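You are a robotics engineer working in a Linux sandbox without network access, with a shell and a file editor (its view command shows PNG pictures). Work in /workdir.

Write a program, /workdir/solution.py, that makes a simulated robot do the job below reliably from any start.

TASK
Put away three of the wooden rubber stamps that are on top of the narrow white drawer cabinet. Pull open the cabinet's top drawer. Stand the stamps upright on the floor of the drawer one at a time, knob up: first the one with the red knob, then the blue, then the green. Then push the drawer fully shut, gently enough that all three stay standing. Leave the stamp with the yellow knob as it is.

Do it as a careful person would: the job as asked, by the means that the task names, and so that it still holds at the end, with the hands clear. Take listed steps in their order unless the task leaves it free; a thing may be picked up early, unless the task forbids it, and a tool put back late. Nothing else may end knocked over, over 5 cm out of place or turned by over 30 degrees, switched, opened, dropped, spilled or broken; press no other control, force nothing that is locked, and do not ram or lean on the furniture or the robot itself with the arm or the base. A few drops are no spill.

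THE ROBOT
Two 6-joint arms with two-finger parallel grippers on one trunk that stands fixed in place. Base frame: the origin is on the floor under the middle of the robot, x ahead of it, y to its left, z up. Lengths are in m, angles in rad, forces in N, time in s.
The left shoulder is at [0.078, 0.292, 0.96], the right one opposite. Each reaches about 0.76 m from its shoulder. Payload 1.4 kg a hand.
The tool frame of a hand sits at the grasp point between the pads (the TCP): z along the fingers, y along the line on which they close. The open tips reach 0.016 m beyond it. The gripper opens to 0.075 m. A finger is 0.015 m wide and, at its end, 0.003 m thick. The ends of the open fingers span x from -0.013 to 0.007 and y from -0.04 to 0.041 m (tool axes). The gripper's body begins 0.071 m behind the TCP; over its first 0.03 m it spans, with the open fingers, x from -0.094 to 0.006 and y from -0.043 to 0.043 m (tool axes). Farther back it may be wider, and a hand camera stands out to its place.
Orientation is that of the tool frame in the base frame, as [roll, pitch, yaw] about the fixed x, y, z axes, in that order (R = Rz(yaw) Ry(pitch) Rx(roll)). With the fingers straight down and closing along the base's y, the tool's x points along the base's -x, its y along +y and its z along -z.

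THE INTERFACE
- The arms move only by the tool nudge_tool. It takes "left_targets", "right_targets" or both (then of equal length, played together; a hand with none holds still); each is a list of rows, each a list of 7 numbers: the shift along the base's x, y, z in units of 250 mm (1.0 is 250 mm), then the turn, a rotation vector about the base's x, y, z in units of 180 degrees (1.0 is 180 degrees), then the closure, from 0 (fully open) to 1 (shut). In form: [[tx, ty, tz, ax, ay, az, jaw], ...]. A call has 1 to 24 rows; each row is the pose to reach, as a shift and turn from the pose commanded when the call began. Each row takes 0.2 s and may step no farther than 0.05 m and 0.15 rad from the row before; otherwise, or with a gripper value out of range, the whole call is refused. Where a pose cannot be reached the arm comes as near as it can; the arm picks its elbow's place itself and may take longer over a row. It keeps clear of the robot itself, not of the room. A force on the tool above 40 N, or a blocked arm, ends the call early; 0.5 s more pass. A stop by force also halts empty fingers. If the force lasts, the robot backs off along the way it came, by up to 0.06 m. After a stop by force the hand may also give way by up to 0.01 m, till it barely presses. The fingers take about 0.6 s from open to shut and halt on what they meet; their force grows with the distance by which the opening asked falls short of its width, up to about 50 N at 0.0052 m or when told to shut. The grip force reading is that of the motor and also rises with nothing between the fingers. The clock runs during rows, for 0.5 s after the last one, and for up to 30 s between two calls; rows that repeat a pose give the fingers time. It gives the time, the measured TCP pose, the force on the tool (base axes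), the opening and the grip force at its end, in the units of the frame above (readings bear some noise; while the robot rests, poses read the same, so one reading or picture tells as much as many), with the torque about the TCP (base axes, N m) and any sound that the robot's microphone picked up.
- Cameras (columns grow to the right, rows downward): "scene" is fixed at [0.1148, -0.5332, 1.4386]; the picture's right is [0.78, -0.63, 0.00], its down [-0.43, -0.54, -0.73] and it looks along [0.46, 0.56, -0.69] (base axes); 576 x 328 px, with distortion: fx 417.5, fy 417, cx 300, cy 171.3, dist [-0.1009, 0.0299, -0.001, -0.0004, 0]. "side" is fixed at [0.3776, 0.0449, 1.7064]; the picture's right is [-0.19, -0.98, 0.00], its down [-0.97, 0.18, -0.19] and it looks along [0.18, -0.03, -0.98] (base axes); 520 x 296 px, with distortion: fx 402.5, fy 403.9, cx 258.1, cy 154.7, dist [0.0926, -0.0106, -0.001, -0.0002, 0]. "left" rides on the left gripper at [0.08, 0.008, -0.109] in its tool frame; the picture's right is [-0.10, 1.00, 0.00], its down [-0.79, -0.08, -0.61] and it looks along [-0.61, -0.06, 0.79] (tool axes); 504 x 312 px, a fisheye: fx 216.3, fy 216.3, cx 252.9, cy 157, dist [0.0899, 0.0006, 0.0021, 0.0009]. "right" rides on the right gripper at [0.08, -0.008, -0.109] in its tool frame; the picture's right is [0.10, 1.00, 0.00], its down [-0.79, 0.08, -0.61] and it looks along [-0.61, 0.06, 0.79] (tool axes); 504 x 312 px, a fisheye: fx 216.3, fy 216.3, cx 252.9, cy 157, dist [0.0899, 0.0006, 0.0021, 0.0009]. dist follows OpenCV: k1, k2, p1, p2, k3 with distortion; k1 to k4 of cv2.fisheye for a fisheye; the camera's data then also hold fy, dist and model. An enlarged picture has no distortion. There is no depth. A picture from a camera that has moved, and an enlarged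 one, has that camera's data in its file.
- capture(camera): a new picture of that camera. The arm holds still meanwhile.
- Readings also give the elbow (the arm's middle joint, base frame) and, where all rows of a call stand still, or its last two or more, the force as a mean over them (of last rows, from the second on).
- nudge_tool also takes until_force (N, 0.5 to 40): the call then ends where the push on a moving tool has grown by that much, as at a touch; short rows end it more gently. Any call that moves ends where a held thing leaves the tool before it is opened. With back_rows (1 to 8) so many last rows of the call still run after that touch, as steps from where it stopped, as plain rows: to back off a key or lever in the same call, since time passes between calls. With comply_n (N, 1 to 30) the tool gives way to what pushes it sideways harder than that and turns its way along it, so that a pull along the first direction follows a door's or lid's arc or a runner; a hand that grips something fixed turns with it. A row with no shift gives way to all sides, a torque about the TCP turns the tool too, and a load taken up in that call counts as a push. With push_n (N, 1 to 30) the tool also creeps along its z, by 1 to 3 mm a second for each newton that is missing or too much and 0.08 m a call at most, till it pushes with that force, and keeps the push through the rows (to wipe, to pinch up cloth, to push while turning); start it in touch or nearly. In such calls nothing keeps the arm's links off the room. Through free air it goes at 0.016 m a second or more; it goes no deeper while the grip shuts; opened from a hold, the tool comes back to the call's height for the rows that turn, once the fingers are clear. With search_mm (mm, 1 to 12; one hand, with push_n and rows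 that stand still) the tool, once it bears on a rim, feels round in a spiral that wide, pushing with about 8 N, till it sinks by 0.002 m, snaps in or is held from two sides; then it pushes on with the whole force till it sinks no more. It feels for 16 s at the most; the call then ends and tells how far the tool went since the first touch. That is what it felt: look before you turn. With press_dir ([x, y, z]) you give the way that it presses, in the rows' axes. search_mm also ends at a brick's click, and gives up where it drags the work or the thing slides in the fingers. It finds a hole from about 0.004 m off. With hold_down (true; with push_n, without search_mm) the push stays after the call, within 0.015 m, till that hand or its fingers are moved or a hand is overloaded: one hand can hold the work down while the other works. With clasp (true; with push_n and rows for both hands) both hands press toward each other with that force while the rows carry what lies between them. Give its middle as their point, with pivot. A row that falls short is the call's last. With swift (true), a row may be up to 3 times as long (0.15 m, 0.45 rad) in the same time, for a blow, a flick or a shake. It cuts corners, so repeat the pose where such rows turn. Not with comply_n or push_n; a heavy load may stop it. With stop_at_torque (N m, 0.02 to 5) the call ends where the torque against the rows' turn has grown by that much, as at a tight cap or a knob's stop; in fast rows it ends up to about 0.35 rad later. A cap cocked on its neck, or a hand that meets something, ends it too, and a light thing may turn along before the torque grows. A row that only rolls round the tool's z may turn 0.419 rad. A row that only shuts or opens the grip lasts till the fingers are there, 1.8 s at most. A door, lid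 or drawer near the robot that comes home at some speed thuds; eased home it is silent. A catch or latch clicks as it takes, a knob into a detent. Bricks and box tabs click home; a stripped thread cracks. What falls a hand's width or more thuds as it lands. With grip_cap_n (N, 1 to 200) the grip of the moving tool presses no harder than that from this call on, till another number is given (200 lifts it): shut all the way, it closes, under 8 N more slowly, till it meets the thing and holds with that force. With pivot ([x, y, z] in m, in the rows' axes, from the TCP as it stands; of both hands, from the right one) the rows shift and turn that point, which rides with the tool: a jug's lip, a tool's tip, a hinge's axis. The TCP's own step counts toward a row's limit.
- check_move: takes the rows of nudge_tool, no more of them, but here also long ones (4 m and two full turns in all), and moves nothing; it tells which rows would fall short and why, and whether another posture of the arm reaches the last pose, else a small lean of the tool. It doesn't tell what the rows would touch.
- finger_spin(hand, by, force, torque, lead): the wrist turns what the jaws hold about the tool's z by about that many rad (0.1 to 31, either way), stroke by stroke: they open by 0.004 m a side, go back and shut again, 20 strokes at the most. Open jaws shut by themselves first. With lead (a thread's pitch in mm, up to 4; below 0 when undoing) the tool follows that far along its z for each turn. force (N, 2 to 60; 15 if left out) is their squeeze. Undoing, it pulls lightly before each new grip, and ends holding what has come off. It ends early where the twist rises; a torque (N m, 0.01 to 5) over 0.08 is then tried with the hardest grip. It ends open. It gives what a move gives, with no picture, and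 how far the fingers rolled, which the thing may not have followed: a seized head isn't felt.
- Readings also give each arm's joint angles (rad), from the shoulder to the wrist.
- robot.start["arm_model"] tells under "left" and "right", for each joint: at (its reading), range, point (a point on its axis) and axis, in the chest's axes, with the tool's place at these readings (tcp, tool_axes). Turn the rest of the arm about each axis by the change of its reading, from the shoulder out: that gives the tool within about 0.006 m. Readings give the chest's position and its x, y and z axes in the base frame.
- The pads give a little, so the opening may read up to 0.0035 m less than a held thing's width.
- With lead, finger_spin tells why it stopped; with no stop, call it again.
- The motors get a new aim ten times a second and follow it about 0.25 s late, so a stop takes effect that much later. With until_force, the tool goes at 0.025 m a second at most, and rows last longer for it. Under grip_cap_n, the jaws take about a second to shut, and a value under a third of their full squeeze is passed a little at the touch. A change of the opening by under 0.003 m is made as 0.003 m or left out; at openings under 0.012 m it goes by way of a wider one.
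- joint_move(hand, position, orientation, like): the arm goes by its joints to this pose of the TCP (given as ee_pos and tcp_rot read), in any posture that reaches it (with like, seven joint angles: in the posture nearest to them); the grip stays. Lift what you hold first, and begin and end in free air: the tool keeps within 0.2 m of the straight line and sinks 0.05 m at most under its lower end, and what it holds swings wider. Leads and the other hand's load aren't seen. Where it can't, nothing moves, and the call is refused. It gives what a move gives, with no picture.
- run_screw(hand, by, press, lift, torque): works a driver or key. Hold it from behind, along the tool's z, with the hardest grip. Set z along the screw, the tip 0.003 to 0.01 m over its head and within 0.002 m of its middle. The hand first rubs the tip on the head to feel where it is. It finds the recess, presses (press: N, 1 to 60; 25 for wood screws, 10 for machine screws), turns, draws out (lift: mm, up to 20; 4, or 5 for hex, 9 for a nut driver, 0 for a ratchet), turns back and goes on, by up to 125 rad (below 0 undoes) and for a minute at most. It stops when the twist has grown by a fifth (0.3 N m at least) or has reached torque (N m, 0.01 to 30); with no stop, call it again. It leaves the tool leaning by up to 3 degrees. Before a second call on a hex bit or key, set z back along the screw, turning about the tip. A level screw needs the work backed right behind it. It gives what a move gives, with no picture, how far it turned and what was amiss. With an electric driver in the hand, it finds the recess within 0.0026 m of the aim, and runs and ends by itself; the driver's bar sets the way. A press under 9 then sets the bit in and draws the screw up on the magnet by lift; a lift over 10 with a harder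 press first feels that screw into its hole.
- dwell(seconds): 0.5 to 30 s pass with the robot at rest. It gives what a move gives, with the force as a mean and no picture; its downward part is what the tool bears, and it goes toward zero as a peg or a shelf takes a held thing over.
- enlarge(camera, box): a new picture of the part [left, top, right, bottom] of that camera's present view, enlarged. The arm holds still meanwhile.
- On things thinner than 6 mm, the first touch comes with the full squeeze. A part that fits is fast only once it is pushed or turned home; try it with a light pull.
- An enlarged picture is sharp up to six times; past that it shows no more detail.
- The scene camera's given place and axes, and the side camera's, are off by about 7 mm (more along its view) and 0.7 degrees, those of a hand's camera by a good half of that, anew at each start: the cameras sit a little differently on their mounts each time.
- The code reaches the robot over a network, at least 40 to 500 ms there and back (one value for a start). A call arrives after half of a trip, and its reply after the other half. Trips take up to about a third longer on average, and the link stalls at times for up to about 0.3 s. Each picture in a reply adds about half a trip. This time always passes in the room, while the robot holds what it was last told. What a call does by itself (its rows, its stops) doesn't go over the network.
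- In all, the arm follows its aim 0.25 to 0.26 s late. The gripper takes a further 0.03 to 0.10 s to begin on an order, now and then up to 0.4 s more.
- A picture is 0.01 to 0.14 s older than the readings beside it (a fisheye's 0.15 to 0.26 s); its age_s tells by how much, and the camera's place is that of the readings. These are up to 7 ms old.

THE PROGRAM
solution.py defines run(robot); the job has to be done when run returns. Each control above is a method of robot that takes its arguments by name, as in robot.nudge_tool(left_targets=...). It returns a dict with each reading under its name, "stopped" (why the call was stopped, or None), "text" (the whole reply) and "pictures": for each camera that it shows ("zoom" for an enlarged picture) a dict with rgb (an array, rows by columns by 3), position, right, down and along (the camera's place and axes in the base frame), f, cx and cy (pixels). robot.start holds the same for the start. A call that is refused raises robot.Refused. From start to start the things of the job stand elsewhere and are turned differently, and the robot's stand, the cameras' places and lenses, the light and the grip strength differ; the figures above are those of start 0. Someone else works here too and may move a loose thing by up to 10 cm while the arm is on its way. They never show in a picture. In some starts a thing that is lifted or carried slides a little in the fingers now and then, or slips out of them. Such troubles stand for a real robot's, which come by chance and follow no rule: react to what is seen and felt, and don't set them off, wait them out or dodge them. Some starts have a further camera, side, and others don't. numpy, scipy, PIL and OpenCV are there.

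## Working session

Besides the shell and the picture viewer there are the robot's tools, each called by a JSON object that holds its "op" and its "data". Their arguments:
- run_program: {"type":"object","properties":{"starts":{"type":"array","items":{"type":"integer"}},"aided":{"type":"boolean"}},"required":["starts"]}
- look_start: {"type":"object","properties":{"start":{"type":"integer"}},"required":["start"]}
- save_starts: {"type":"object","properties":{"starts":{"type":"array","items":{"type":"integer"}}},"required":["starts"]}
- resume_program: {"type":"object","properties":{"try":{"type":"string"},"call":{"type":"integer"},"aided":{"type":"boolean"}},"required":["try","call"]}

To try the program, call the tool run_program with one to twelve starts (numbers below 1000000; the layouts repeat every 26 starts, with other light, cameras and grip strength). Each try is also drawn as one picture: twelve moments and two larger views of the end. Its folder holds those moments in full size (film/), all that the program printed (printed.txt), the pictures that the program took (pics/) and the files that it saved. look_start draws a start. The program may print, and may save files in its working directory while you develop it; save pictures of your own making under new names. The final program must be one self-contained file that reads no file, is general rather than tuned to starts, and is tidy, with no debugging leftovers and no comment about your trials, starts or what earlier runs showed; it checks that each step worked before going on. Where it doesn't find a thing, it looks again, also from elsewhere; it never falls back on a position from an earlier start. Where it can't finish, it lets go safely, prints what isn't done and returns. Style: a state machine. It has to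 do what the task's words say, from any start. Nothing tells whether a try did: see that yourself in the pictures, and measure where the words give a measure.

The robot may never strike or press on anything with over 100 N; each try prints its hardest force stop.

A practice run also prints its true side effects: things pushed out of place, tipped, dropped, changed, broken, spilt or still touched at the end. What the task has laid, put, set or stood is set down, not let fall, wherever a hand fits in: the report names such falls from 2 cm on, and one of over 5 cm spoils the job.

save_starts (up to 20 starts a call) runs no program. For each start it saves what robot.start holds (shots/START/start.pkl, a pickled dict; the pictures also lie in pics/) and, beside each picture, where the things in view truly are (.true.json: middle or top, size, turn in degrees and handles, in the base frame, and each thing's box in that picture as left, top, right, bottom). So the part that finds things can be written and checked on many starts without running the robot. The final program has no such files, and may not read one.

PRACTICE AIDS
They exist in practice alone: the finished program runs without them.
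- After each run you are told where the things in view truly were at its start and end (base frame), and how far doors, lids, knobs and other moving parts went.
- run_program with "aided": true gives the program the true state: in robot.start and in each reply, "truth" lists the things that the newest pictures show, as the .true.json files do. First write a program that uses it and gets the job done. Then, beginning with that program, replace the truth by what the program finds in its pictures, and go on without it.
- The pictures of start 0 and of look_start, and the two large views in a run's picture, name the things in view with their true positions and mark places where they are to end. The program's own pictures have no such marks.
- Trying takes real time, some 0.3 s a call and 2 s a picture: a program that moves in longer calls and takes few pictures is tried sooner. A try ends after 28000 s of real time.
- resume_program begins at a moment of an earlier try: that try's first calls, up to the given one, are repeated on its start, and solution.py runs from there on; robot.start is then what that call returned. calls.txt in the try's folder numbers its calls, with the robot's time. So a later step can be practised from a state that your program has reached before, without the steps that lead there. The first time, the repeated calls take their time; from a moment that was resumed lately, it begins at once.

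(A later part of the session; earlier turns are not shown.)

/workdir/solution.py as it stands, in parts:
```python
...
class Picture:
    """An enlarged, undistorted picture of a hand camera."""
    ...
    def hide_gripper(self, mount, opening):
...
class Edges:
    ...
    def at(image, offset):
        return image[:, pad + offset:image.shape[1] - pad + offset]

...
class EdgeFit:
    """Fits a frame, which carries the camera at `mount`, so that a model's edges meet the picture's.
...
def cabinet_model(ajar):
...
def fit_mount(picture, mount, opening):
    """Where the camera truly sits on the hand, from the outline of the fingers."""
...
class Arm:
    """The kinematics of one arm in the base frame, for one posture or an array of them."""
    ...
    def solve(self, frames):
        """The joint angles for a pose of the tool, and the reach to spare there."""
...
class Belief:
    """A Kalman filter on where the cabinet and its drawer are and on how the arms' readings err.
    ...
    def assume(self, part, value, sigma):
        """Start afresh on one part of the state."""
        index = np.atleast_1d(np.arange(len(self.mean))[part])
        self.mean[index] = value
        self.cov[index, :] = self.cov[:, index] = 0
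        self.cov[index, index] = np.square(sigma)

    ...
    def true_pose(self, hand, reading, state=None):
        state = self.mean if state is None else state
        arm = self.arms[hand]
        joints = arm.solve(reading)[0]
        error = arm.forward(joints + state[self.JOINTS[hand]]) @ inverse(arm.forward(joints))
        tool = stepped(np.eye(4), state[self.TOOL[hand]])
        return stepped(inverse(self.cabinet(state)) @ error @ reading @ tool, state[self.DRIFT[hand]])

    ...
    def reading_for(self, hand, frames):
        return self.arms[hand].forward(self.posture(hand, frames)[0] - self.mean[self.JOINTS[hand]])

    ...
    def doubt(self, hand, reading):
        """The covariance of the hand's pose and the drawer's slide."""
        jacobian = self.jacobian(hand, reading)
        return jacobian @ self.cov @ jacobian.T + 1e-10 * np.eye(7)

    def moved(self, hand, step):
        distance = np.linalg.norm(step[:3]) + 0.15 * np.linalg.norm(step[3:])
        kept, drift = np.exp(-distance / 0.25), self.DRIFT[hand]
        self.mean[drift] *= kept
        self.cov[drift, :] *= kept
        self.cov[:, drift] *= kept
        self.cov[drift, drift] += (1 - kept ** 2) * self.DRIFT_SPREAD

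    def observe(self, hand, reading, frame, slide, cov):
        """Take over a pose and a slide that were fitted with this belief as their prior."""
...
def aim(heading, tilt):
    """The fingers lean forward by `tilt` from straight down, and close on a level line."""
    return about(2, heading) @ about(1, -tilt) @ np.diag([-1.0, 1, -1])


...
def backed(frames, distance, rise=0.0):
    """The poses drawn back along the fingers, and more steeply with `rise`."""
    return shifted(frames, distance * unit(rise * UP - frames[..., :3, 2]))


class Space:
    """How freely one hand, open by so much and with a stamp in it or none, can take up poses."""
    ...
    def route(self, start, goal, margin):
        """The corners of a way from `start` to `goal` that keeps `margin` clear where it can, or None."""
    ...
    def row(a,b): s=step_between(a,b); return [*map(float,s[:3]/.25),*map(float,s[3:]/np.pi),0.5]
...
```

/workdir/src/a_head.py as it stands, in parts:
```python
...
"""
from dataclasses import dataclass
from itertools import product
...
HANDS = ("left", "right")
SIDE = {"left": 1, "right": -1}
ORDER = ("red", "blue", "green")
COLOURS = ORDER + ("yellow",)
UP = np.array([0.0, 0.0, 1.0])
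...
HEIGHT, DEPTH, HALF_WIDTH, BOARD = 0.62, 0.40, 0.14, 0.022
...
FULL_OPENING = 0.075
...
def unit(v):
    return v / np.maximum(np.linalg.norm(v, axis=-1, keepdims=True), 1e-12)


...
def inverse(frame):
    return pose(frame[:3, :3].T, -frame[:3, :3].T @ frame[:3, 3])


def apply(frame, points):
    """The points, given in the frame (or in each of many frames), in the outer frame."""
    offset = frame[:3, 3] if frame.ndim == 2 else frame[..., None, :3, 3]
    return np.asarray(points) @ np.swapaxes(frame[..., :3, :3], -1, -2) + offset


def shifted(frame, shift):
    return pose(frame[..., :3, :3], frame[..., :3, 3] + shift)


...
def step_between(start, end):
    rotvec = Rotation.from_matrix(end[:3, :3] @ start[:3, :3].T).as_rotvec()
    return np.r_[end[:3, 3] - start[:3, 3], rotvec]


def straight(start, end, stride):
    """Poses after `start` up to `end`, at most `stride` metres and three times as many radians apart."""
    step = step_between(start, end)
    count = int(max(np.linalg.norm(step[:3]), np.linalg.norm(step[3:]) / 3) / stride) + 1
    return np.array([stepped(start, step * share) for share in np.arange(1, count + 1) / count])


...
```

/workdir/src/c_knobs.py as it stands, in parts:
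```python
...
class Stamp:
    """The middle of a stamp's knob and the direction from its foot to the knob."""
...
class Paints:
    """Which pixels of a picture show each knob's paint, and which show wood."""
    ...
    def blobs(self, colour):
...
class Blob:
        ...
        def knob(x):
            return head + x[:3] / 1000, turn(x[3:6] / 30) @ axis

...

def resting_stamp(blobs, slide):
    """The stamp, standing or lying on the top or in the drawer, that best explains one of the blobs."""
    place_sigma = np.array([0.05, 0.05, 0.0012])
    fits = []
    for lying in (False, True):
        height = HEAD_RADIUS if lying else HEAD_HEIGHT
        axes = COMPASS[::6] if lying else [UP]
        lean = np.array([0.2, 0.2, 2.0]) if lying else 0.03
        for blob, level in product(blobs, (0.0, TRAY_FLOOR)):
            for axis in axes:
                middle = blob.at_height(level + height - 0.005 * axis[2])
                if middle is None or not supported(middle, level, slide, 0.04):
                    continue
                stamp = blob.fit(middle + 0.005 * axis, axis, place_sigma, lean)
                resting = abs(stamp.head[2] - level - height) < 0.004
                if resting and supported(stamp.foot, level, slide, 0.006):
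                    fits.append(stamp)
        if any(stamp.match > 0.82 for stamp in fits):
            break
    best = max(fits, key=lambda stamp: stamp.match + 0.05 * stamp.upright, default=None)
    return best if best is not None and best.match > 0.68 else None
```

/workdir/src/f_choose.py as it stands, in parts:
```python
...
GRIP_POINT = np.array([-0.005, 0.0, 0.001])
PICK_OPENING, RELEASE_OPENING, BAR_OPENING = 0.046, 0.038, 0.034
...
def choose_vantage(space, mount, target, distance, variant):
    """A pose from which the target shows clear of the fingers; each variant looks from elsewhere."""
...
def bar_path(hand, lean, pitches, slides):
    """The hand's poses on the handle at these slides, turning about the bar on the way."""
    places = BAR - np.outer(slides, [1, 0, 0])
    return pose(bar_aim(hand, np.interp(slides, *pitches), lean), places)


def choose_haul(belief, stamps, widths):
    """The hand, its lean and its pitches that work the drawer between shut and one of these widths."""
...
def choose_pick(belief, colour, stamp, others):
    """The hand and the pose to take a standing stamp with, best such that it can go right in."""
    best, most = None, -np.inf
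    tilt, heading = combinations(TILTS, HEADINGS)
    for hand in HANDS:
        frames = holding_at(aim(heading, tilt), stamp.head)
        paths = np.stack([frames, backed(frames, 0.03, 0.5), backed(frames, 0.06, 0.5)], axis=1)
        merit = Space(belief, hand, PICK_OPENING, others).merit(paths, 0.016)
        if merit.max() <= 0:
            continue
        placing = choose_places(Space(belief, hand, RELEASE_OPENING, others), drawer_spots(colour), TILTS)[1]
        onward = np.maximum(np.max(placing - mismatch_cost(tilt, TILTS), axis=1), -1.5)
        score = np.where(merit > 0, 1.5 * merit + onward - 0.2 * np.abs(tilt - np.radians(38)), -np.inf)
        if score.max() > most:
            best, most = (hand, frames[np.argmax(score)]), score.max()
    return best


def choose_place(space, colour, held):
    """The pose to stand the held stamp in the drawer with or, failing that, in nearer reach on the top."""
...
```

```bash
cd /workdir; python3 - <<'E'
s=open('src/f_choose.py').read()
s=s.replace("""        score = np.where(merit > 0, 1.5 * merit + onward - 0.2 * np.abs(tilt - np.radians(38)), -np.inf)
""","""        awkward = 0.3 * np.abs(tilt - np.radians(38)) + 0.15 * np.abs(heading + 0.3 * SIDE[hand])
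        score = np.where(merit > 0, 1.5 * merit + onward - awkward, -np.inf)
""")
open('src/f_choose.py','w').write(s)
E
cat > src/g_rig.py <<'E'


# ---------------------------------------------------------------- driving the robot

VIEW_BOX = [120, 0, 386, 266]
ROWS_PER_CALL = 24


class Stuck(Exception):
    """The job cannot go on."""


class Rig:
    """The robot's hands and their cameras, addressed by true poses in the cabinet's frame."""

    def __init__(self, robot):
        self.robot, self.readings = robot, robot.start
        arms = {hand: Arm(robot.start["arm_model"][hand], robot.start["chest position"]) for hand in HANDS}
        self.belief = Belief(arms, {hand: self.reading(hand) for hand in HANDS})
        self.closure = dict.fromkeys(HANDS, 0.0)
        self.mounts, self.mount_support = {}, dict.fromkeys(HANDS, 0.0)
        for hand in HANDS:
            data = robot.start["pictures"][hand]
            axes = Rotation.from_matrix(np.transpose([data["right"], data["down"], data["along"]]))
            self.mounts[hand] = inverse(self.reading(hand)) @ pose(axes.as_matrix(), data["position"])
        self.given_mounts = dict(self.mounts)

    def reading(self, hand):
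        rotation = Rotation.from_euler("xyz", self.readings[hand + "_tcp_rot"])
        return pose(rotation.as_matrix(), self.readings[hand + "_ee_pos"])

    def pose(self, hand):
        return self.belief.true_pose(hand, self.reading(hand))

    def opening(self, hand):
        return self.readings[hand + "_gripper_width"]

    def nudge(self, hand, steps, **options):
        """One call, whose rows are steps from the pose last commanded; False if it was stopped."""
        before = self.reading(hand)
        scale = [0.25] * 3 + [np.pi] * 3
        rows = [[*(np.asarray(step) / scale).tolist(), self.closure[hand]] for step in steps]
        self.readings = self.robot.nudge_tool(**{hand + "_targets": rows}, **options)
        self.belief.moved(hand, step_between(before, self.reading(hand)))
        return not self.readings["stopped"]

    def follow(self, hand, readings, **options):
        """Pass through these poses of the base frame, one in each row."""
        start = self.reading(hand)
        for part in np.array_split(readings, -(-len(readings) // ROWS_PER_CALL)):
            if not self.nudge(hand, [step_between(start, goal) for goal in part], **options):
                return False
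            start = part[-1]
        return True

    def play(self, hand, frames, **options):
        return self.follow(hand, self.belief.reading_for(hand, np.asarray(frames)), **options)

    def move(self, hand, goal, stride=0.03, within=None):
        """Go straight to a pose and, with `within`, make up for the joints' sag until that near."""
        for _ in range(1 if within is None else 4):
            if not self.play(hand, straight(self.pose(hand), goal, stride)):
                return False
            miss = step_between(self.pose(hand), goal)
            if within is None or np.linalg.norm(miss * [1, 1, 1, 0.05, 0.05, 0.05]) < within:
                break
        return True

    def set_opening(self, hand, opening, **options):
        closure = float(1 - opening / FULL_OPENING)
        if closure != self.closure[hand] or options:
            self.closure[hand] = closure
            self.nudge(hand, np.zeros((2, 6)), **options)

    def grip(self, hand, force):
        """Shut the fingers with that force, and give the width they stop at."""
        self.set_opening(hand, 0.0, grip_cap_n=force)
        return self.opening(hand)

    def picture(self, hand):
        """A new picture, with the camera's mount gauged on the fingers while it is still unsure."""
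        picture = Picture(self.robot.enlarge(camera=hand, box=VIEW_BOX)["pictures"]["zoom"])
        if self.mount_support[hand] < 0.85 and self.closure[hand] == 0:
            fit = fit_mount(picture, self.given_mounts[hand], self.opening(hand))
            if fit.support > max(self.mount_support[hand], 0.5):
                self.mounts[hand], self.mount_support[hand] = fit.state()[0], fit.support
        picture.hide_gripper(self.mounts[hand], self.opening(hand))
        return picture

    def fit_cabinet(self, hand, picture, ajar):
        return EdgeFit(picture, self.mounts[hand], self.pose(hand), self.belief.slide,
                       self.belief.doubt(hand, self.reading(hand)), cabinet_model(ajar), 0.0005).run()

    def accept(self, hand, fit):
        surprise = fit.change @ np.linalg.solve(fit.prior, fit.change)
        if fit.count < 25 or fit.support < 0.42 or surprise > 40:
            return False
        self.belief.observe(hand, self.reading(hand), *fit.state(), fit.cov)
        return True

    def look(self, hand):
        """Take a picture and correct the hand's pose by it; `placed` tells whether the cabinet showed."""
        picture = self.picture(hand)
        placed = self.accept(hand, self.fit_cabinet(hand, picture, self.belief.slide > 0.01))
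        paints = Paints(picture, self.pose(hand) @ self.mounts[hand])
        paints.placed = placed
        return paints

    def search_cabinet(self, hand):
        """Try places for the cabinet all over the floor ahead, and keep the one that fits the picture."""
        picture = self.picture(hand)

        def attempt(place):
            self.belief.assume(Belief.PLACE, [*place, HEIGHT, 0], [0.02, 0.02, 0.002, 0.05])
            return self.fit_cabinet(hand, picture, ajar=False)

        def worth(fit):
            return fit.support * min(fit.count / 200, 1)

        place = max(product(np.arange(0.5, 0.71, 0.05), np.arange(-0.12, 0.19, 0.05)),
                    key=lambda guess: worth(attempt(guess)))
        fit = attempt(place)
        return worth(fit) > 0.62 and self.accept(hand, fit)
E
cat > src/h_job.py <<'E'


# ---------------------------------------------------------------- the job

LOOKOUTS = [("right", (0.42, -0.05, 0.90), 10, 20), ("left", (0.42, 0.05, 0.90), -10, 20),
            ("right", (0.38, -0.15, 0.96), 0, 20), ("left", (0.40, 0.12, 0.97), 0, 25)]
PARKING = (0.33, 0.33, 0.95)
TOP_FRONT = np.array([0.06, 0.0, 0.03])
DRAWER_BACK = np.array([-0.07, 0.0, -0.075])
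KNOB_FORCE, CATCH_FORCE, HAUL_FORCE = 18, 45, 14
LIFT, HOVER = 0.017, 0.013


class Job:
    """A state machine: each state is a method that acts, checks the outcome and returns the next state."""

    def __init__(self, robot):
        self.rig = Rig(robot)
        self.belief = self.rig.belief
        self.stamps = {}
        self.stowed = []
        self.hand = None
        self.parked = set()
        self.haul = None
        self.held = None
        self.goal = None
        self.shut = False
        self.visits = Counter()

    @property
    def colour(self):
        """The stamp whose turn it is, or None."""
        return next((colour for colour in ORDER if colour not in self.stowed), None)

    @property
    def others(self):
        return [stamp for colour, stamp in self.stamps.items() if colour != self.colour]

    def run(self):
        state = self.find_cabinet
        try:
            while state is not None:
                self.visits[state.__name__, self.colour] += 1
                if self.visits[state.__name__, self.colour] > 9:
                    raise Stuck(f"'{state.__name__.replace('_', ' ')}' keeps failing")
                state = state()
        except (Stuck, self.rig.robot.Refused) as reason:
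            self.give_up(reason)

    # Moves and looks that the states share.

    def space(self, opening=None):
        opening = self.rig.opening(self.hand) if opening is None else opening
        stamps = list(self.stamps.values()) if self.held is None else self.others
        return Space(self.belief, self.hand, opening, stamps, self.held)

    def travel(self, goal, margin=0.03, stride=0.033):
        corners = self.space().route(self.rig.pose(self.hand), goal, margin)
        if corners is None:
            raise Stuck("there is no free way for the hand")
        return all(self.rig.move(self.hand, corner, stride) for corner in corners)

    def to_base_pose(self, hand, place, heading, tilt):
        """Go to a pose of the base frame, high over the furniture."""
        goal = pose(aim(np.radians(heading), np.radians(tilt)), place)
        if not self.rig.follow(hand, straight(self.rig.reading(hand), goal, 0.04)):
            raise Stuck("the arm met something")

    def park(self, hand):
        if hand == self.hand:
            here = self.rig.pose(hand)
            if here[2, 3] < 0.2:
                above = pose(aim(-0.3 * SIDE[hand], 0.4), [-0.14, 0.06 * SIDE[hand], 0.26])
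                self.travel(above)
            self.hand = None
        if hand not in self.parked:
            self.to_base_pose(hand, np.multiply(PARKING, [1, SIDE[hand], 1]), 0, 10)
            self.parked.add(hand)

    def use(self, hand):
        self.park(HANDS[1 - HANDS.index(hand)])
        self.parked.discard(hand)
        self.hand = hand

    def survey(self, target, variant=0):
        """Look at a place from above, and note every stamp that shows well; give their colours."""
        self.rig.set_opening(self.hand, FULL_OPENING if self.rig.pose(self.hand)[2, 3] > 0.1
                             else self.rig.opening(self.hand))
        vantage = choose_vantage(self.space(FULL_OPENING), self.rig.mounts[self.hand], target, 0.27, variant)
        if vantage is None or not self.travel(vantage):
            return set()
        self.rig.set_opening(self.hand, FULL_OPENING)
        paints = self.rig.look(self.hand)
        seen = set()
        for colour in COLOURS if paints.placed else ():
            stamp = resting_stamp(paints.blobs(colour), self.belief.slide, may_lie=colour in ORDER)
            if stamp is not None and stamp.sigma < 0.006 and (stamp.match > 0.8 or colour not in ORDER):
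                self.stamps[colour] = stamp
                seen.add(colour)
        return seen

    def let_go_of_bar(self):
        self.rig.set_opening(self.hand, BAR_OPENING)
        self.rig.move(self.hand, backed(self.rig.pose(self.hand), 0.05, 1), 0.015)

    def note_slide(self):
        """The slide that follows from where the hand holds the handle."""
        slide = self.goal[0, 3] + self.grip_slide - self.rig.pose(self.hand)[0, 3]
        self.belief.assume(Belief.SLIDE, slide, 0.004)

    def holds_bar(self):
        return 0.006 < self.rig.opening(self.hand) < 0.017

    def holds_knob(self):
        return 0.013 < self.rig.opening(self.hand) < 0.025

    # The states.

    def find_cabinet(self):
        for hand in HANDS:
            self.rig.picture(hand)
        for hand, *view in LOOKOUTS:
            self.use(hand)
            self.to_base_pose(hand, *view)
            if self.rig.search_cabinet(hand):
                return self.find_stamps
            self.hand = None
        raise Stuck("the cabinet was not found")

    def find_stamps(self):
        for variant in range(3):
            self.survey(TOP_FRONT, variant)
            if all(colour in self.stamps for colour in ORDER):
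                break
        self.haul = choose_haul(self.belief, list(self.stamps.values()), np.arange(0.2, 0.291, 0.01))
        if self.haul is None:
            raise Stuck("the drawer's handle is out of reach")
        return self.take_handle

    def take_handle(self):
        rig, (hand, lean, pitches) = self.rig, self.haul

        def on_bar():
            return bar_path(hand, lean, pitches, [self.belief.slide])[0]

        self.use(hand)
        rig.set_opening(hand, BAR_OPENING)
        self.travel(backed(on_bar(), 0.07, 1))
        rig.look(hand)
        rig.move(hand, backed(on_bar(), 0.03, 1), 0.015, within=0.004)
        rig.look(hand)
        if rig.move(hand, on_bar(), 0.008, within=0.003):
            rig.grip(hand, HAUL_FORCE if self.belief.slide > 0.01 else CATCH_FORCE)
            if self.holds_bar():
                self.goal, self.grip_slide = rig.pose(hand), self.belief.slide
                return self.pull_drawer if self.colour else self.push_drawer
        self.let_go_of_bar()
        return self.take_handle

    def haul_to(self, slide, stride, **options):
        """Move the held handle to that slide, from where the hand has hold of it."""
        hand, lean, pitches = self.haul
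        count = int(abs(slide - self.belief.slide) / stride) + 1
        slides = np.linspace(self.belief.slide, slide, count + 1)
        frames = bar_path(hand, lean, pitches, slides)
        offset = self.rig.pose(hand)[:3, 3] - frames[0, :3, 3]
        done = self.rig.play(hand, shifted(frames[1:], offset), **options)
        self.note_slide()
        return done

    def pull_drawer(self):
        width = self.haul[2][0][1]
        for _ in range(6):
            if self.belief.slide > 0.015 or not self.holds_bar():
                break
            self.haul_to(self.belief.slide + 0.01, 0.004)
        if self.belief.slide > 0.015 and self.holds_bar():
            self.haul_to(width - 0.03, 0.014, grip_cap_n=HAUL_FORCE)
            self.haul_to(width, 0.008)
        opened = self.holds_bar() and self.belief.slide > width - 0.025
        self.let_go_of_bar()
        return self.locate if opened else self.take_handle

    def locate(self):
        """Find the stamp whose turn it is: where it was last, then all over the top and the drawer."""
        colour = self.colour
        last = self.stamps.get(colour)
        places = [TOP_FRONT, DRAWER_BACK, TOP_FRONT + [0.12, 0, 0], DRAWER_BACK - [0.09, 0, 0]]
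        looks = [(place, variant) for variant in range(3) for place in places]
        if last is not None:
            looks.insert(0, (last.head - 0.015 * last.axis, 0))
            if not last.in_drawer and last.upright:
                self.use((choose_pick(self.belief, colour, last, self.others) or [self.hand])[0])
        for place, variant in looks:
            if colour in self.survey(place, variant):
                break
        else:
            raise Stuck(f"the {colour} stamp was not found")
        stamp = self.stamps[colour]
        if stamp.upright and stamp.in_drawer:
            self.stowed.append(colour)
            return self.locate if self.colour else self.take_handle
        if not stamp.upright:
            raise Stuck(f"the {colour} stamp lies on its side")
        return self.approach

    def approach(self):
        rig, colour = self.rig, self.colour
        stamp = self.stamps[colour]
        choice = choose_pick(self.belief, colour, stamp, self.others)
        if choice is None:
            raise Stuck(f"the {colour} stamp is out of reach")
        hand, grasp = choice
        if hand != self.hand:
            self.use(hand)
            self.survey(stamp.head)
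            return self.approach
        rig.set_opening(hand, PICK_OPENING)
        self.travel(backed(grasp, 0.06, 0.5), margin=0.025)
        if knob_near(rig.look(hand).blobs(colour), stamp, 0.003) is None:
            return self.locate
        rig.move(hand, backed(grasp, 0.025, 0.5), 0.012, within=0.004)
        if rig.move(hand, grasp, 0.008, within=0.002):
            seen = knob_near(rig.look(hand).blobs(colour), stamp, 0.003)
            if seen is not None:
                self.stamps[colour] = replace(stamp, head=seen.head)
                self.goal = shifted(grasp, seen.head - stamp.head)
                return self.grasp
        rig.move(hand, backed(grasp, 0.06, 0.5), 0.015)
        return self.locate

    def grasp(self):
        rig, hand, stamp = self.rig, self.hand, self.stamps[self.colour]
        for _ in range(3):
            miss = apply(inverse(rig.pose(hand)), stamp.head) - GRIP_POINT
            if abs(miss[1]) < 0.0015 and np.linalg.norm(miss) < 0.004:
                break
            rig.move(hand, self.goal, 0.008)
        here = rig.pose(hand)
        rig.grip(hand, KNOB_FORCE)
        if not self.holds_knob():
            return self.back_off
        self.held = Stamp(apply(inverse(here), stamp.head) * [1, 0, 1], stamp.axis @ here[:3, :3])
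        rig.move(hand, shifted(here, LIFT * UP), 0.008, within=0.005)
        return self.carry if self.holds_knob() else self.back_off

    def carry(self):
        rig, hand = self.rig, self.hand
        self.goal = choose_place(Space(self.belief, hand, RELEASE_OPENING, self.others), self.colour, self.held)
        if self.goal is None:
            raise Stuck(f"there is no place for the {self.colour} stamp")
        self.travel(shifted(self.goal, 2 * HOVER * UP), margin=0.013, stride=0.016)
        return self.set_down if self.holds_knob() else self.back_off

    def set_down(self):
        rig, hand = self.rig, self.hand
        rig.look(hand)
        rig.move(hand, shifted(self.goal, HOVER * UP), 0.006, within=0.003)
        for _ in range(3):
            rig.move(hand, shifted(self.goal, -0.002 * UP), 0.003)
            if rig.pose(hand)[2, 3] < self.goal[2, 3] + 0.0005:
                break
        if self.holds_knob():
            self.stamps[self.colour] = Stamp(apply(self.goal, self.held.head), UP)
        return self.back_off

    def back_off(self):
        """Open the fingers and draw them clear of the knob."""
        rig, hand = self.rig, self.hand
        rig.set_opening(hand, RELEASE_OPENING)
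        self.held = None
        rig.move(hand, shifted(rig.pose(hand), 0.04 * UP), 0.01)
        return self.locate

    def push_drawer(self):
        self.haul_to(0.03, 0.01)
        self.haul_to(0.012, 0.004, grip_cap_n=CATCH_FORCE)
        for _ in range(3):
            self.haul_to(self.belief.slide - 0.008, 0.002, until_force=22)
        self.belief.assume(Belief.SLIDE, 0.0, 1e-4)
        self.let_go_of_bar()
        self.shut = True
        return self.finish

    def finish(self):
        for hand in sorted(HANDS, key=lambda hand: hand != self.hand):
            self.park(hand)
        print("The red, blue and green stamps stand in the top drawer, and it is shut.")

    def give_up(self, reason):
        print(f"Stopped: {reason}.")


def run(robot):
    Job(robot).run()
E
python3 - <<'E'
s=open('/workdir/src/a_head.py').read()
s=s.replace("from dataclasses import dataclass","from collections import Counter\nfrom dataclasses import dataclass, replace")
open('/workdir/src/a_head.py','w').write(s)
s=open('/workdir/src/c_knobs.py').read()
s=s.replace("def resting_stamp(blobs, slide):","def resting_stamp(blobs, slide, may_lie=True):").replace("for lying in (False, True):","for lying in (False, True) if may_lie else (False,):")
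s+='''

def knob_near(blobs, expected, sigma, lean=0.03):
    """The knob that shows about where one is expected, or None."""
    fits = [blob.fit(expected.head, expected.axis, sigma, lean) for blob in blobs
            if blob.towards @ unit(expected.head - blob.eye) > 0.985]
    best = max(fits, key=lambda stamp: stamp.match, default=None)
    if best is None or best.match < 0.7 or np.linalg.norm(best.head - expected.head) > 3 * sigma:
        return None
    return best
'''
open('/workdir/src/c_knobs.py','w').write(s)
E
cat > dev.py <<'E'


# DEV LOGGING
import pickle as _pk, traceback as _tb
_F=None; _L=[]; _N=[0]
def _p(*a):
    _F.write(' '.join(str(x) for x in a)+'\n'); _F.flush()
def _mm(v): return str((np.asarray(v)*1000).round(1).tolist()).replace(',','')
def _wrap(cls,name,after):
    f=getattr(cls,name)
    def g(*a,**k):
        r=f(*a,**k); after(r,*a,**k); return r
    g.__name__=name; setattr(cls,name,g)
def _nudge(r,rig,hand,steps,**k):
    o=rig.readings; _N[0]+=1
    snd=[x for x in o['text'].split('\n') if 'sound' in x.lower() or 'hear' in x.lower()]
    _p(f"   {_N[0]} t{o['time_s']} {hand[0]} n{len(steps)} d{_mm(steps[-1][:3])} at{_mm(rig.pose(hand)[:3,3])} F{o[hand+'_wrist_force']} w{o[hand+'_gripper_width']} {k or ''} {'STOP '+str(o['stopped']) if o['stopped'] else ''} {o.get('sound','')}",*snd)
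    _L.append(('nudge',o))
_wrap(Rig,'nudge',_nudge)
def _pic(r,rig,hand):
    _N[0]+=1; _L.append(('pic',dict(n=_N[0],hand=hand,rgb=r.rgb.astype(np.uint8),f=r.f,centre=r.centre,read=rig.readings,mount=rig.mounts[hand],mean=rig.belief.mean.copy(),cov=rig.belief.cov.copy())))
_wrap(Rig,'picture',_pic)
def _acc(r,rig,hand,fit):
    _p(f"   {_N[0]} LOOK {hand[0]} ok={r} sup{fit.support:.2f} n{fit.count} ch{_mm(fit.change[[0,1,2,6]])} {np.degrees(fit.change[3:6]).round(1)} slide{rig.belief.slide:.3f}")
    _L[-1][1]['pose']=rig.pose(hand); _L[-1][1]['trace']=getattr(fit,'trace',None)
_wrap(Rig,'accept',_acc)
def _st(s): return 'None' if s is None else f"{_mm(s.head)} ax{s.axis.round(2)} m{s.match:.2f} s{s.sigma*1000:.1f}"
_kn=knob_near
def knob_near(b,e,*a,**k):
    r=_kn(b,e,*a,**k); _p('   near',_st(r),'exp',_mm(e.head)); return r
_wrap(Job,'survey',lambda r,job,*a,**k:_p('   seen',*[f'{c[0]}:{_st(job.stamps[c])}' for c in sorted(r)]))
def _state(name):
    f=getattr(Job,name)
    def g(job):
        _p(f'== {name} {job.colour} {job.hand}'); return f(job)
    g.__name__=name; setattr(Job,name,g)
for _n,_f in list(vars(Job).items()):
    if callable(_f) and _f.__code__.co_argcount==1 and _n not in('run','holds_bar','holds_knob','note_slide') and _n==_f.__name__ and _f.__code__.co_name!='g': _state(_n)
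def run(robot):
    global _F
    _F=open('log.txt','w'); _L.clear(); _N[0]=0
    try:
        job=Job(robot); job.run()
    except Exception:
        _p(_tb.format_exc()); print('CRASH',_tb.format_exc()[-400:])
    finally:
        _pk.dump(_L,open('log.pkl','wb'))
E
cat src/*.py dev.py > solution.py; python3 -c "import solution"; wc solution.py
```

```text
 1441  7537 67212 solution.py
```

{"op": "run_program", "data": {"starts": [1]}}

```text
start 1: the program ran to its end; ended at 245 s after 121 calls; force stops 0; side effects: none; picture: runs/009_start1/film.png
truly, at the start (base frame, m): top drawer middle [0.665, 0.08, 0.537], slid to 0.0 (shut 0.0, open 0.315); thanks stamp middle [0.584, 0.161, 0.648], turned 114.0 degrees; for you stamp middle [0.603, 0.081, 0.648], turned 163.0 degrees; hello stamp middle [0.618, -0.013, 0.648], turned -8.0 degrees; green-backed scouring sponge middle [0.48, 0.325, 0.756]; paint brush middle [0.53, 0.396, 0.745], turned 3.0 degrees; wooden gift tag middle [0.36, 0.455, 0.741], turned -85.0 degrees; paint pot lid middle [0.62, 0.335, 0.776], turned -90.0 degrees; paint pot middle [0.62, 0.335, 0.76], turned -90.0 degrees; wooden plaque middle [0.49, 0.485, 0.743], turned -86.0 degrees; wooden gift tag middle [0.365, 0.55, 0.741], turned -96.0 degrees; rinsing jar middle [0.72, 0.335, 0.782], turned -90.0 degrees; gold ink pad lid middle [0.69, 0.467, 0.755], turned to -0.0 degrees (shut 0.0, open 120.0); eraser middle [0.5, 0.61, 0.745], turned -22.0 degrees; gold ink pad middle [0.694, 0.467, 0.746], turned -90.0 degrees; cup of clean water middle [0.787, 0.388, 0.77], turned -90.0 degrees
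truly, at the end (base frame, m): top drawer middle [0.665, 0.08, 0.537], slid to 0.0 (shut 0.0, open 0.315); thanks stamp middle [0.731, 0.136, 0.543], turned 158.0 degrees; for you stamp middle [0.701, 0.076, 0.543], turned 141.0 degrees; hello stamp middle [0.732, 0.021, 0.543], turned -22.0 degrees; green-backed scouring sponge middle [0.48, 0.325, 0.756]; wooden gift tag middle [0.36, 0.455, 0.741], turned -85.0 degrees; paint brush middle [0.53, 0.396, 0.745], turned 3.0 degrees; wooden plaque middle [0.49, 0.485, 0.743], turned -86.0 degrees; wooden gift tag middle [0.365, 0.55, 0.741], turned -96.0 degrees; paint pot lid middle [0.62, 0.335, 0.776], turned -90.0 degrees; paint pot middle [0.62, 0.335, 0.76], turned -90.0 degrees; eraser middle [0.5, 0.61, 0.745], turned -22.0 degrees; paper folding stick middle [0.385, 0.675, 0.743], turned -4.0 degrees; glue stick cap middle [0.505, 0.685, 0.816], turned -90.0 degrees; rinsing jar middle [0.72, 0.335, 0.782], turned -90.0 degrees; gold ink pad lid middle [0.69, 0.467, 0.755], turned to -0.0 degrees (shut 0.0, open 120.0)
truly, parts that move: top drawer slides from 0 (shut) to 315 (open) mm: 0 at the start, 0 to 233.4 on the way, 0 at the end; gold ink pad lid turns from 0 (shut) to 120 (open) degrees: -0 at the start, -0 to -0 on the way, -0 at the end; second drawer slides from 0 (shut) to 315 (open) mm: 0 at the start, 0 to 0 on the way, 0 at the end; third drawer slides from 0 (shut) to 315 (open) mm: 0 at the start, 0 to 0 on the way, 0 at the end; fourth drawer slides from 0 (shut) to 315 (open) mm: 0 at the start, 0 to 0 on the way, 0 at the end; fifth drawer slides from 0 (shut) to 315 (open) mm: 0 at the start, 0 to 0 on the way, 0 at the end
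The red, blue and green stamps stand in the top drawer, and it is shut.
```

```bash
cd /workdir; cut -c1-190 runs/009_start1/log.txt
```

```text
== find_cabinet red None
   3 t3.0 l n3 d[-76.1 46.8 72.3] at[-266.5 300.6 328.8] F[4.3, -1.1, 1.6] w0.075   
   4 t4.9 r n4 d[42.3 64.1 0.7] at[-179.6 -80.0 278.8] F[7.2, 4.0, 0.7] w0.075   
   5 LOOK r ok=True sup0.78 n300 ch[-45.2 91.0 -2.3 0.0] [-1.4  1.2  0.9] slide0.000
== find_stamps red right
   6 t16.5 r n7 d[92.3 126.4 -133.7] at[-28.7 -20.2 146.1] F[-9.0, -9.9, 2.2] w0.075   
   7 LOOK r ok=True sup0.93 n317 ch[-1.2 3.5 1.3 0.0] [0.1 0.3 0.2] slide0.000
   seen b:[57.8 1.4 45.4] ax[ 0. -0.  1.] m0.95 s2.3 g:[72.3 -93.6 45.4] ax[-0. -0.  1.] m0.97 s2.3 r:[37.8 82.2 45.5] ax[-0.    0.01  1.  ] m0.97 s2.4 y:[149.7 -0.2 45.3] ax[0. 0. 1.] m0.86
== take_handle red right
   8 t19.9 r n2 d[0.0 0.0 0.0] at[-29.1 -15.3 147.7] F[-1.9, -1.9, 0.9] w0.0335   
   9 t24.0 r n15 d[-39.2 3.5 -150.2] at[-64.8 -8.5 -5.0] F[-2.6, -2.8, 5.0] w0.0335   
   10 LOOK r ok=True sup0.65 n310 ch[4.5 0.5 -0.7 0.0] [-0.2  0.6  0.3] slide0.000
   11 t26.7 r n3 d[8.7 4.6 -34.8] at[-54.1 -2.7 -39.2] F[-4.7, -5.3, 5.6] w0.0335   
   12 LOOK r ok=True sup0.65 n305 ch[-1.6 1.9 1.3 0.0] [-0.   0.   0.1] slide0.000
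   13 t29.7 r n5 d[15.4 1.9 -30.3] at[-41.7 0.5 -67.4] F[-4.7, -4.9, 6.6] w0.0335   
   14 t31.9 r n2 d[0.0 0.0 0.0] at[-40.2 1.1 -66.8] F[-2.9, -2.7, 3.1] w0.0116 {'grip_cap_n': 45}  
== pull_drawer red right
   15 t33.5 r n3 d[-10.2 -0.3 0.1] at[-42.7 4.0 -66.7] F[7.2, 8.3, -2.4] w0.0114   
   16 t35.1 r n3 d[-10.0 -0.2 -0.2] at[-44.5 4.8 -66.6] F[12.3, 9.3, -6.9] w0.0114   
   17 t36.7 r n3 d[-10.0 -0.1 -0.2] at[-46.8 5.6 -66.5] F[18.2, 11.3, -12.3] w0.0114   
   18 t38.3 r n3 d[-10.0 -0.1 -0.2] at[-50.2 5.9 -66.9] F[18.6, 7.3, -10.0] w0.0114   
   19 t39.9 r n3 d[-10.1 -0.2 -0.2] at[-73.0 5.4 -65.7] F[5.5, 3.3, 0.5] w0.0121   
   20 t43.2 r n12 d[-167.5 -2.6 -1.2] at[-228.3 8.2 -64.3] F[4.9, 1.5, 0.7] w0.0139 {'grip_cap_n': 14}  
   21 t45.4 r n6 d[-41.9 -0.6 -0.2] at[-272.0 8.7 -65.2] F[4.4, -0.1, 4.1] w0.0127   
== let_go_of_bar red right
   22 t47.0 r n2 d[0.0 0.0 0.0] at[-282.6 6.5 -66.8] F[3.1, -0.2, 1.5] w0.0341   
   23 t48.8 r n4 d[-1.5 -7.2 49.2] at[-300.7 -14.9 -31.6] F[3.0, 3.1, -5.7] w0.0338   
== locate red right
   24 t53.7 r n14 d[163.5 -41.6 289.5] at[-147.4 -54.4 255.8] F[-3.6, -3.5, -2.5] w0.0338   
   25 t56.7 r n10 d[-65.2 -364.3 72.3] at[-217.4 -414.9 335.1] F[-1.0, 1.0, -2.7] w0.0338   
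   26 t59.6 l n9 d[165.8 -143.2 -172.4] at[-33.4 91.6 159.9] F[-5.5, 2.7, 1.8] w0.075   
   27 LOOK l ok=True sup0.89 n302 ch[-20.8 15.6 4.7 -0.0] [-0.2 -2.4  1.2] slide0.232
   seen b:[56.7 -0.0 45.3] ax[-0. -0.  1.] m0.94 s2.6 g:[70.6 -94.0 45.4] ax[-0.01 -0.    1.  ] m0.96 s3.1 r:[37.0 80.7 45.4] ax[-0. -0.  1.] m0.97 s2.1 y:[148.7 -0.0 45.4] ax[0. 0. 1.] m0.8
== approach red left
   28 t63.4 l n2 d[0.0 0.0 0.0] at[-52.4 106.4 165.3] F[-3.2, 2.0, 1.4] w0.046   
   29 t65.0 l n3 d[60.0 -17.0 -71.8] at[10.2 88.1 98.9] F[-0.1, 1.3, 2.0] w0.046   
   30 LOOK l ok=True sup0.91 n257 ch[-1.4 2.2 -2.5 -0.0] [ 0.3 -0.   0.1] slide0.232
   near [37.6 80.3 45.6] ax[-0.   -0.01  1.  ] m0.95 s2.3 exp [37.0 80.7 45.4]
   31 t67.7 l n3 d[12.7 -5.3 -31.0] at[22.4 85.1 66.8] F[-8.4, 2.8, 3.8] w0.046   
   32 t69.5 l n4 d[9.3 -2.9 -24.0] at[30.1 82.3 42.8] F[-3.9, 0.7, 3.4] w0.046   
   33 t70.7 l n1 d[2.4 -0.4 0.4] at[36.3 80.0 44.1] F[-6.3, 0.8, 3.8] w0.046   
   34 t71.9 l n1 d[-3.6 1.8 -0.8] at[34.5 81.4 43.1] F[2.2, 0.2, 0.2] w0.046   
   35 t73.1 l n1 d[-2.0 0.4 0.3] at[30.6 81.8 40.5] F[-0.2, 0.6, -0.5] w0.046   
   36 LOOK l ok=True sup0.84 n245 ch[-3.0 0.8 -2.0 -0.0] [0.1 0.1 0. ] slide0.232
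   near [40.7 79.1 44.1] ax[-0.01 -0.    1.  ] m0.94 s2.1 exp [37.0 80.7 45.4]
== grasp red left
   37 t75.5 l n2 d[8.5 -2.2 3.5] at[33.9 81.1 43.0] F[-4.3, 1.2, 2.5] w0.046   
   38 t78.7 l n2 d[0.0 0.0 0.0] at[35.3 81.2 44.0] F[0.9, -0.8, 1.4] w0.0198 {'grip_cap_n': 18}  
   39 t80.3 l n3 d[-1.1 -0.2 16.3] at[28.4 83.1 46.1] F[1.8, -0.6, -4.7] w0.0198   
   40 t81.9 l n2 d[5.7 -2.0 14.0] at[31.8 81.5 59.1] F[5.5, -1.9, -4.9] w0.0198   
== carry red left
   41 t86.5 l n17 d[-82.6 -24.9 1.2] at[-48.8 56.7 61.6] F[6.2, -3.1, -5.5] w0.0198   
   42 t88.7 l n6 d[-4.8 0.5 -96.9] at[-48.9 54.1 -22.0] F[-3.8, 1.9, 4.2] w0.0198   
== set_down red left
   43 LOOK l ok=True sup0.74 n160 ch[-1.9 0.8 -3.0 -0.0] [-0.4 -0.1  0.1] slide0.232
   44 t91.4 l n4 d[-1.8 1.7 -21.7] at[-51.4 55.3 -45.3] F[-2.5, 1.5, 4.5] w0.0198   
   45 t93.7 l n6 d[-1.0 1.3 -16.5] at[-50.8 54.4 -61.1] F[-5.7, 3.9, 4.9] w0.0198   
== back_off red left
   46 t95.7 l n2 d[0.0 0.0 0.0] at[-50.3 54.4 -60.5] F[-0.3, -0.9, 0.4] w0.0378   
   47 t97.7 l n5 d[0.7 -0.4 40.5] at[-52.8 56.8 -30.4] F[3.2, -1.9, -4.5] w0.0378   
== locate red left
   48 t99.1 l n2 d[0.0 0.0 0.0] at[-52.9 56.8 -30.4] F[2.7, -0.8, -3.7] w0.0378   
   49 t101.9 l n9 d[-61.1 10.0 83.1] at[-112.5 66.3 54.4] F[3.1, -2.6, -4.1] w0.0378   
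   50 t103.5 l n2 d[0.0 0.0 0.0] at[-113.3 67.4 54.1] F[2.3, -2.0, -3.1] w0.0747   
   51 LOOK l ok=True sup0.89 n292 ch[0.6 -2.2 -0.9 0.0] [ 0.2 -0.1 -0.2] slide0.232
   seen b:[58.5 -0.4 45.3] ax[0. 0. 1.] m0.97 s4.7 r:[-49.3 55.8 -58.4] ax[ 0. -0.  1.] m0.91 s1.9
== locate blue left
   52 t107.2 l n2 d[0.0 0.0 0.0] at[-112.8 65.4 53.2] F[1.5, -1.8, -2.9] w0.0747   
   53 t109.4 l n5 d[99.2 -55.4 104.1] at[-8.7 10.8 164.3] F[2.3, -1.0, 0.4] w0.0747   
   54 t110.9 l n2 d[0.0 0.0 0.0] at[-8.9 10.5 164.0] F[-1.1, 0.8, 1.2] w0.0747   
   55 LOOK l ok=True sup0.91 n341 ch[-3.3 1.9 1.5 -0.0] [ 0.1 -0.   0.1] slide0.232
   seen b:[56.3 0.7 45.2] ax[-0.01  0.    1.  ] m0.94 s2.0 g:[70.9 -94.1 45.4] ax[-0. -0.  1.] m0.97 s2.3 y:[149.0 -0.3 45.4] ax[ 0. -0.  1.] m0.91 s2.6
== approach blue left
   56 t116.4 l n2 d[0.0 0.0 0.0] at[-12.1 12.5 165.2] F[-1.8, 0.8, 0.5] w0.0464   
   57 t118.0 l n3 d[41.7 -4.6 -68.2] at[26.2 3.4 99.3] F[-9.7, 3.5, 3.2] w0.0464   
   58 LOOK l ok=True sup0.80 n306 ch[-0.2 -0.7 -0.4 -0.0] [ 0.  -0.1 -0.2] slide0.232
   near [57.3 0.6 44.4] ax[-0.01 -0.01  1.  ] m0.96 s2.3 exp [56.3 0.7 45.2]
   59 t120.9 l n4 d[16.0 1.9 -32.8] at[45.1 4.1 67.2] F[-7.1, 3.1, 3.8] w0.0464   
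   60 t122.7 l n4 d[6.1 -2.0 -24.0] at[50.7 3.1 42.4] F[-7.9, 1.9, 1.8] w0.0464   
   61 LOOK l ok=True sup0.75 n229 ch[-3.1 0.6 -1.7 -0.0] [-0.1  0.1 -0.1] slide0.232
   near [58.2 0.1 45.0] ax[0.   0.01 1.  ] m0.75 s2.8 exp [56.3 0.7 45.2]
== grasp blue left
   62 t125.0 l n1 d[5.8 -2.3 2.3] at[58.1 0.9 44.5] F[-12.1, 4.2, 4.3] w0.0464   
   63 t126.2 l n1 d[-4.4 0.4 -1.3] at[56.0 1.6 44.3] F[-1.4, -0.7, 1.0] w0.0464   
   64 t129.4 l n2 d[0.0 0.0 0.0] at[54.3 1.9 42.5] F[-3.1, 1.8, 1.8] w0.0196 {'grip_cap_n': 18}  
   65 t131.0 l n3 d[1.8 -0.3 18.9] at[50.3 3.4 45.0] F[7.9, -4.0, -4.3] w0.0196   
   66 t132.6 l n3 d[5.9 -1.9 16.1] at[53.5 2.5 60.7] F[7.4, -2.3, -3.8] w0.0196   
== carry blue left
   67 t135.6 l n9 d[-133.6 -2.3 -0.2] at[-78.9 3.6 65.8] F[5.0, -3.5, -5.2] w0.0196   
   68 t138.0 l n7 d[-4.1 -1.5 -100.0] at[-79.3 0.9 -22.9] F[-2.0, 1.2, 3.7] w0.0196   
== set_down blue left
   69 LOOK l ok=True sup0.79 n178 ch[0.0 3.7 -0.8 -0.0] [0.2 0.  0.1] slide0.232
   70 t140.8 l n4 d[-3.0 -2.9 -22.6] at[-80.9 -0.6 -45.7] F[-3.0, 2.4, 3.5] w0.0196   
   71 t143.0 l n6 d[-1.4 2.3 -15.6] at[-80.8 0.1 -59.9] F[-0.8, 0.8, 2.3] w0.0196   
== back_off blue left
   72 t144.6 l n2 d[0.0 0.0 0.0] at[-79.8 -0.3 -60.0] F[-1.4, 0.7, 3.6] w0.0376   
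   73 t146.6 l n5 d[0.5 -0.2 40.3] at[-83.7 2.0 -29.4] F[0.3, -0.9, -2.2] w0.0376   
== locate blue left
   74 t147.9 l n2 d[0.0 0.0 0.0] at[-83.8 1.7 -29.3] F[1.2, -0.5, -3.3] w0.0376   
   75 t150.0 l n5 d[-64.3 7.0 82.8] at[-147.9 6.9 54.0] F[4.0, -1.5, -4.2] w0.0376   
   76 t151.8 l n2 d[0.0 0.0 0.0] at[-150.1 8.2 53.2] F[0.2, -0.1, -1.5] w0.0746   
   77 LOOK l ok=True sup0.77 n352 ch[1.4 -1.2 0.1 4.1] [ 0.1 -0.1 -0.1] slide0.236
   seen b:[-78.4 -3.9 -58.4] ax[-0.01  0.    1.  ] m0.88 s2.0 g:[72.7 -94.6 45.3] ax[-0. -0.  1.] m0.95 s5.8 r:[-48.2 56.4 -58.3] ax[0. 0. 1.] m0.90 s2.1
== locate green left
   78 t155.7 l n2 d[0.0 0.0 0.0] at[-148.5 6.9 53.4] F[0.2, 0.3, -2.4] w0.0746   
   79 t158.2 l n7 d[122.2 -83.2 131.5] at[-20.4 -78.2 193.4] F[-12.5, 8.0, -0.1] w0.0746   
   80 t159.6 l n2 d[0.0 0.0 0.0] at[-19.9 -78.6 193.4] F[-3.8, 3.0, 0.6] w0.0746   
   81 LOOK l ok=True sup0.95 n243 ch[-2.5 0.4 -0.1 0.0] [-0.   0.   0.1] slide0.236
   seen g:[71.7 -93.5 45.4] ax[-0. -0.  1.] m0.96 s2.1 y:[149.3 -0.2 45.4] ax[ 0.   -0.01  1.  ] m0.90 s2.6
== approach green left
   82 t164.9 l n2 d[0.0 0.0 0.0] at[-22.4 -78.6 193.1] F[-2.5, 2.3, 0.7] w0.0476   
   83 t166.9 l n5 d[63.8 1.9 -103.2] at[41.2 -78.9 97.3] F[-4.1, 1.6, 3.9] w0.0476   
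   84 LOOK l ok=True sup0.79 n144 ch[-2.0 -0.5 -0.9 0.0] [ 0.  0. -0.] slide0.236
   near [71.9 -94.2 44.8] ax[-0.01 -0.    1.  ] m0.95 s2.4 exp [71.7 -93.5 45.4]
   85 t169.8 l n4 d[16.9 -5.0 -33.1] at[56.2 -85.3 61.8] F[-7.2, 3.1, 3.4] w0.0476   
   86 t171.4 l n3 d[11.5 -5.8 -19.3] at[68.5 -90.6 42.8] F[-8.2, 4.1, 2.8] w0.0476   
   87 LOOK l ok=True sup0.72 n179 ch[-1.7 2.7 0.2 -0.0] [ 0.   0.1 -0.1] slide0.236
   near [74.3 -94.3 45.3] ax[-0.01 -0.01  1.  ] m0.98 s2.0 exp [71.7 -93.5 45.4]
== grasp green left
   88 t173.6 l n1 d[3.8 -4.2 -0.7] at[71.7 -92.0 42.1] F[-2.3, 0.8, 2.7] w0.0476   
   89 t177.0 l n2 d[0.0 0.0 0.0] at[71.9 -91.5 41.8] F[-2.4, 2.1, 1.7] w0.0191 {'grip_cap_n': 18}  
   90 t178.6 l n3 d[-0.1 -0.5 17.3] at[67.2 -89.1 42.6] F[2.0, -2.1, -3.9] w0.0191   
   91 t180.3 l n3 d[4.6 -2.9 16.4] at[68.0 -90.6 52.6] F[8.5, -4.2, -5.6] w0.0191   
   92 t181.8 l n2 d[3.9 -1.5 6.3] at[71.4 -92.7 59.9] F[-0.1, 0.9, 0.7] w0.0191   
== carry green left
   93 t184.7 l n8 d[-119.0 33.4 -0.2] at[-44.6 -58.0 66.8] F[5.5, -3.2, -5.3] w0.0191   
   94 t187.1 l n7 d[-4.4 0.7 -103.1] at[-45.8 -59.1 -25.1] F[-3.3, 1.9, 4.7] w0.0191   
== set_down green left
   95 LOOK l ok=True sup0.84 n132 ch[-5.2 1.4 -0.9 0.0] [ 0.4 -0.2 -0.1] slide0.236
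   96 t189.7 l n4 d[2.4 0.2 -22.7] at[-44.9 -58.7 -48.2] F[-4.6, 1.5, 5.3] w0.0191   
   97 t190.9 l n1 d[-3.5 1.1 -0.5] at[-46.3 -59.0 -48.6] F[-0.5, -0.1, -0.2] w0.0191   
   98 t193.1 l n6 d[-2.2 1.4 -15.1] at[-52.1 -56.7 -63.7] F[-4.1, 2.2, 6.8] w0.0191   
== back_off green left
   99 t194.7 l n2 d[0.0 0.0 0.0] at[-50.3 -57.1 -63.0] F[-2.3, 2.3, 3.7] w0.0381   
   100 t196.7 l n5 d[0.2 -0.1 40.1] at[-53.7 -54.8 -32.9] F[4.1, -2.1, -7.6] w0.0381   
== locate green left
   101 t198.2 l n2 d[0.0 0.0 0.0] at[-54.4 -55.0 -33.1] F[1.7, -0.5, -3.9] w0.0381   
   102 t200.6 l n7 d[-61.8 5.5 88.0] at[-115.3 -52.5 51.0] F[-1.5, 2.1, -1.6] w0.0381   
   103 t202.2 l n2 d[0.0 0.0 0.0] at[-114.9 -52.5 51.4] F[1.1, 0.8, -1.8] w0.075   
   104 LOOK l ok=True sup0.90 n283 ch[1.5 1.7 0.2 -0.0] [-0.1  0.2  0.1] slide0.236
   seen b:[-79.7 -2.6 -58.4] ax[ 0. -0.  1.] m0.87 s1.6 g:[-48.6 -57.8 -58.4] ax[-0.01  0.    1.  ] m0.87 s2.0 r:[-49.7 57.6 -58.2] ax[0.01 0.   1.  ] m0.91 s1.9
== take_handle None left
   105 t206.0 l n8 d[-27.9 109.6 210.5] at[-138.1 57.9 259.9] F[-0.5, -0.5, -3.2] w0.075   
   106 t208.2 l n6 d[-80.9 192.9 71.1] at[-214.0 252.3 332.8] F[-0.4, 0.0, -3.4] w0.075   
   107 t212.7 r n17 d[-72.0 403.2 -330.3] at[-277.7 -9.4 10.0] F[-1.7, -4.4, 3.9] w0.0338   
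   108 LOOK r ok=True sup0.73 n140 ch[3.5 -6.8 -3.1 0.1] [-0.5  0.1 -0. ] slide0.236
   109 t215.4 r n4 d[-4.3 12.9 -44.8] at[-278.2 -3.8 -38.8] F[-1.1, -3.5, 3.4] w0.0338   
   110 LOOK r ok=True sup0.75 n115 ch[1.9 -0.8 0.8 0.0] [-0.1  0.1  0.1] slide0.236
   111 t218.1 r n4 d[-0.7 5.0 -29.7] at[-279.5 1.1 -68.4] F[-0.7, -1.6, 2.7] w0.0338   
   112 t220.9 r n2 d[0.0 0.0 0.0] at[-276.7 4.9 -68.2] F[0.3, -0.3, 1.7] w0.0126 {'grip_cap_n': 14}  
== push_drawer None right
   113 t226.2 r n21 d[206.5 2.6 1.0] at[-82.3 -0.7 -69.3] F[-7.7, -9.3, 10.2] w0.0121   
   114 t228.7 r n8 d[29.9 0.3 0.4] at[-41.9 1.8 -69.3] F[3.3, 1.9, -2.5] w0.0113 {'grip_cap_n': 45}   heard: click
   115 t230.6 r n5 d[8.3 0.4 -0.5] at[-40.6 0.3 -68.7] F[1.4, 3.6, -2.2] w0.0113 {'until_force': 22} STOP stopped in row 4 (right hand): the force on the tool changed by as much as was asked
   116 t232.6 r n5 d[8.1 0.1 0.0] at[-39.1 -1.5 -69.2] F[-8.6, -7.8, 8.8] w0.0113 {'until_force': 22}  
   117 t234.8 r n5 d[8.1 0.1 0.1] at[-39.3 -1.6 -68.8] F[2.4, 4.2, -1.9] w0.0113 {'until_force': 22} STOP stopped in row 5 (right hand): the force on the tool changed by as much as was asked
== let_go_of_bar None right
   118 t236.4 r n2 d[0.0 0.0 0.0] at[-38.0 -0.7 -67.9] F[1.4, 3.1, -0.5] w0.0343   
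   119 t238.2 r n4 d[-19.4 -7.6 46.2] at[-58.7 -13.2 -31.8] F[3.6, 4.8, -5.5] w0.0343   
== finish None right
   120 t242.2 r n15 d[-77.2 -46.4 288.4] at[-141.5 -56.1 258.7] F[-1.3, 0.0, -4.0] w0.0343   
   121 t245.2 r n10 d[-74.1 -364.4 68.3] at[-224.1 -414.9 338.0] F[-0.1, 0.6, -3.8] w0.0343   
```

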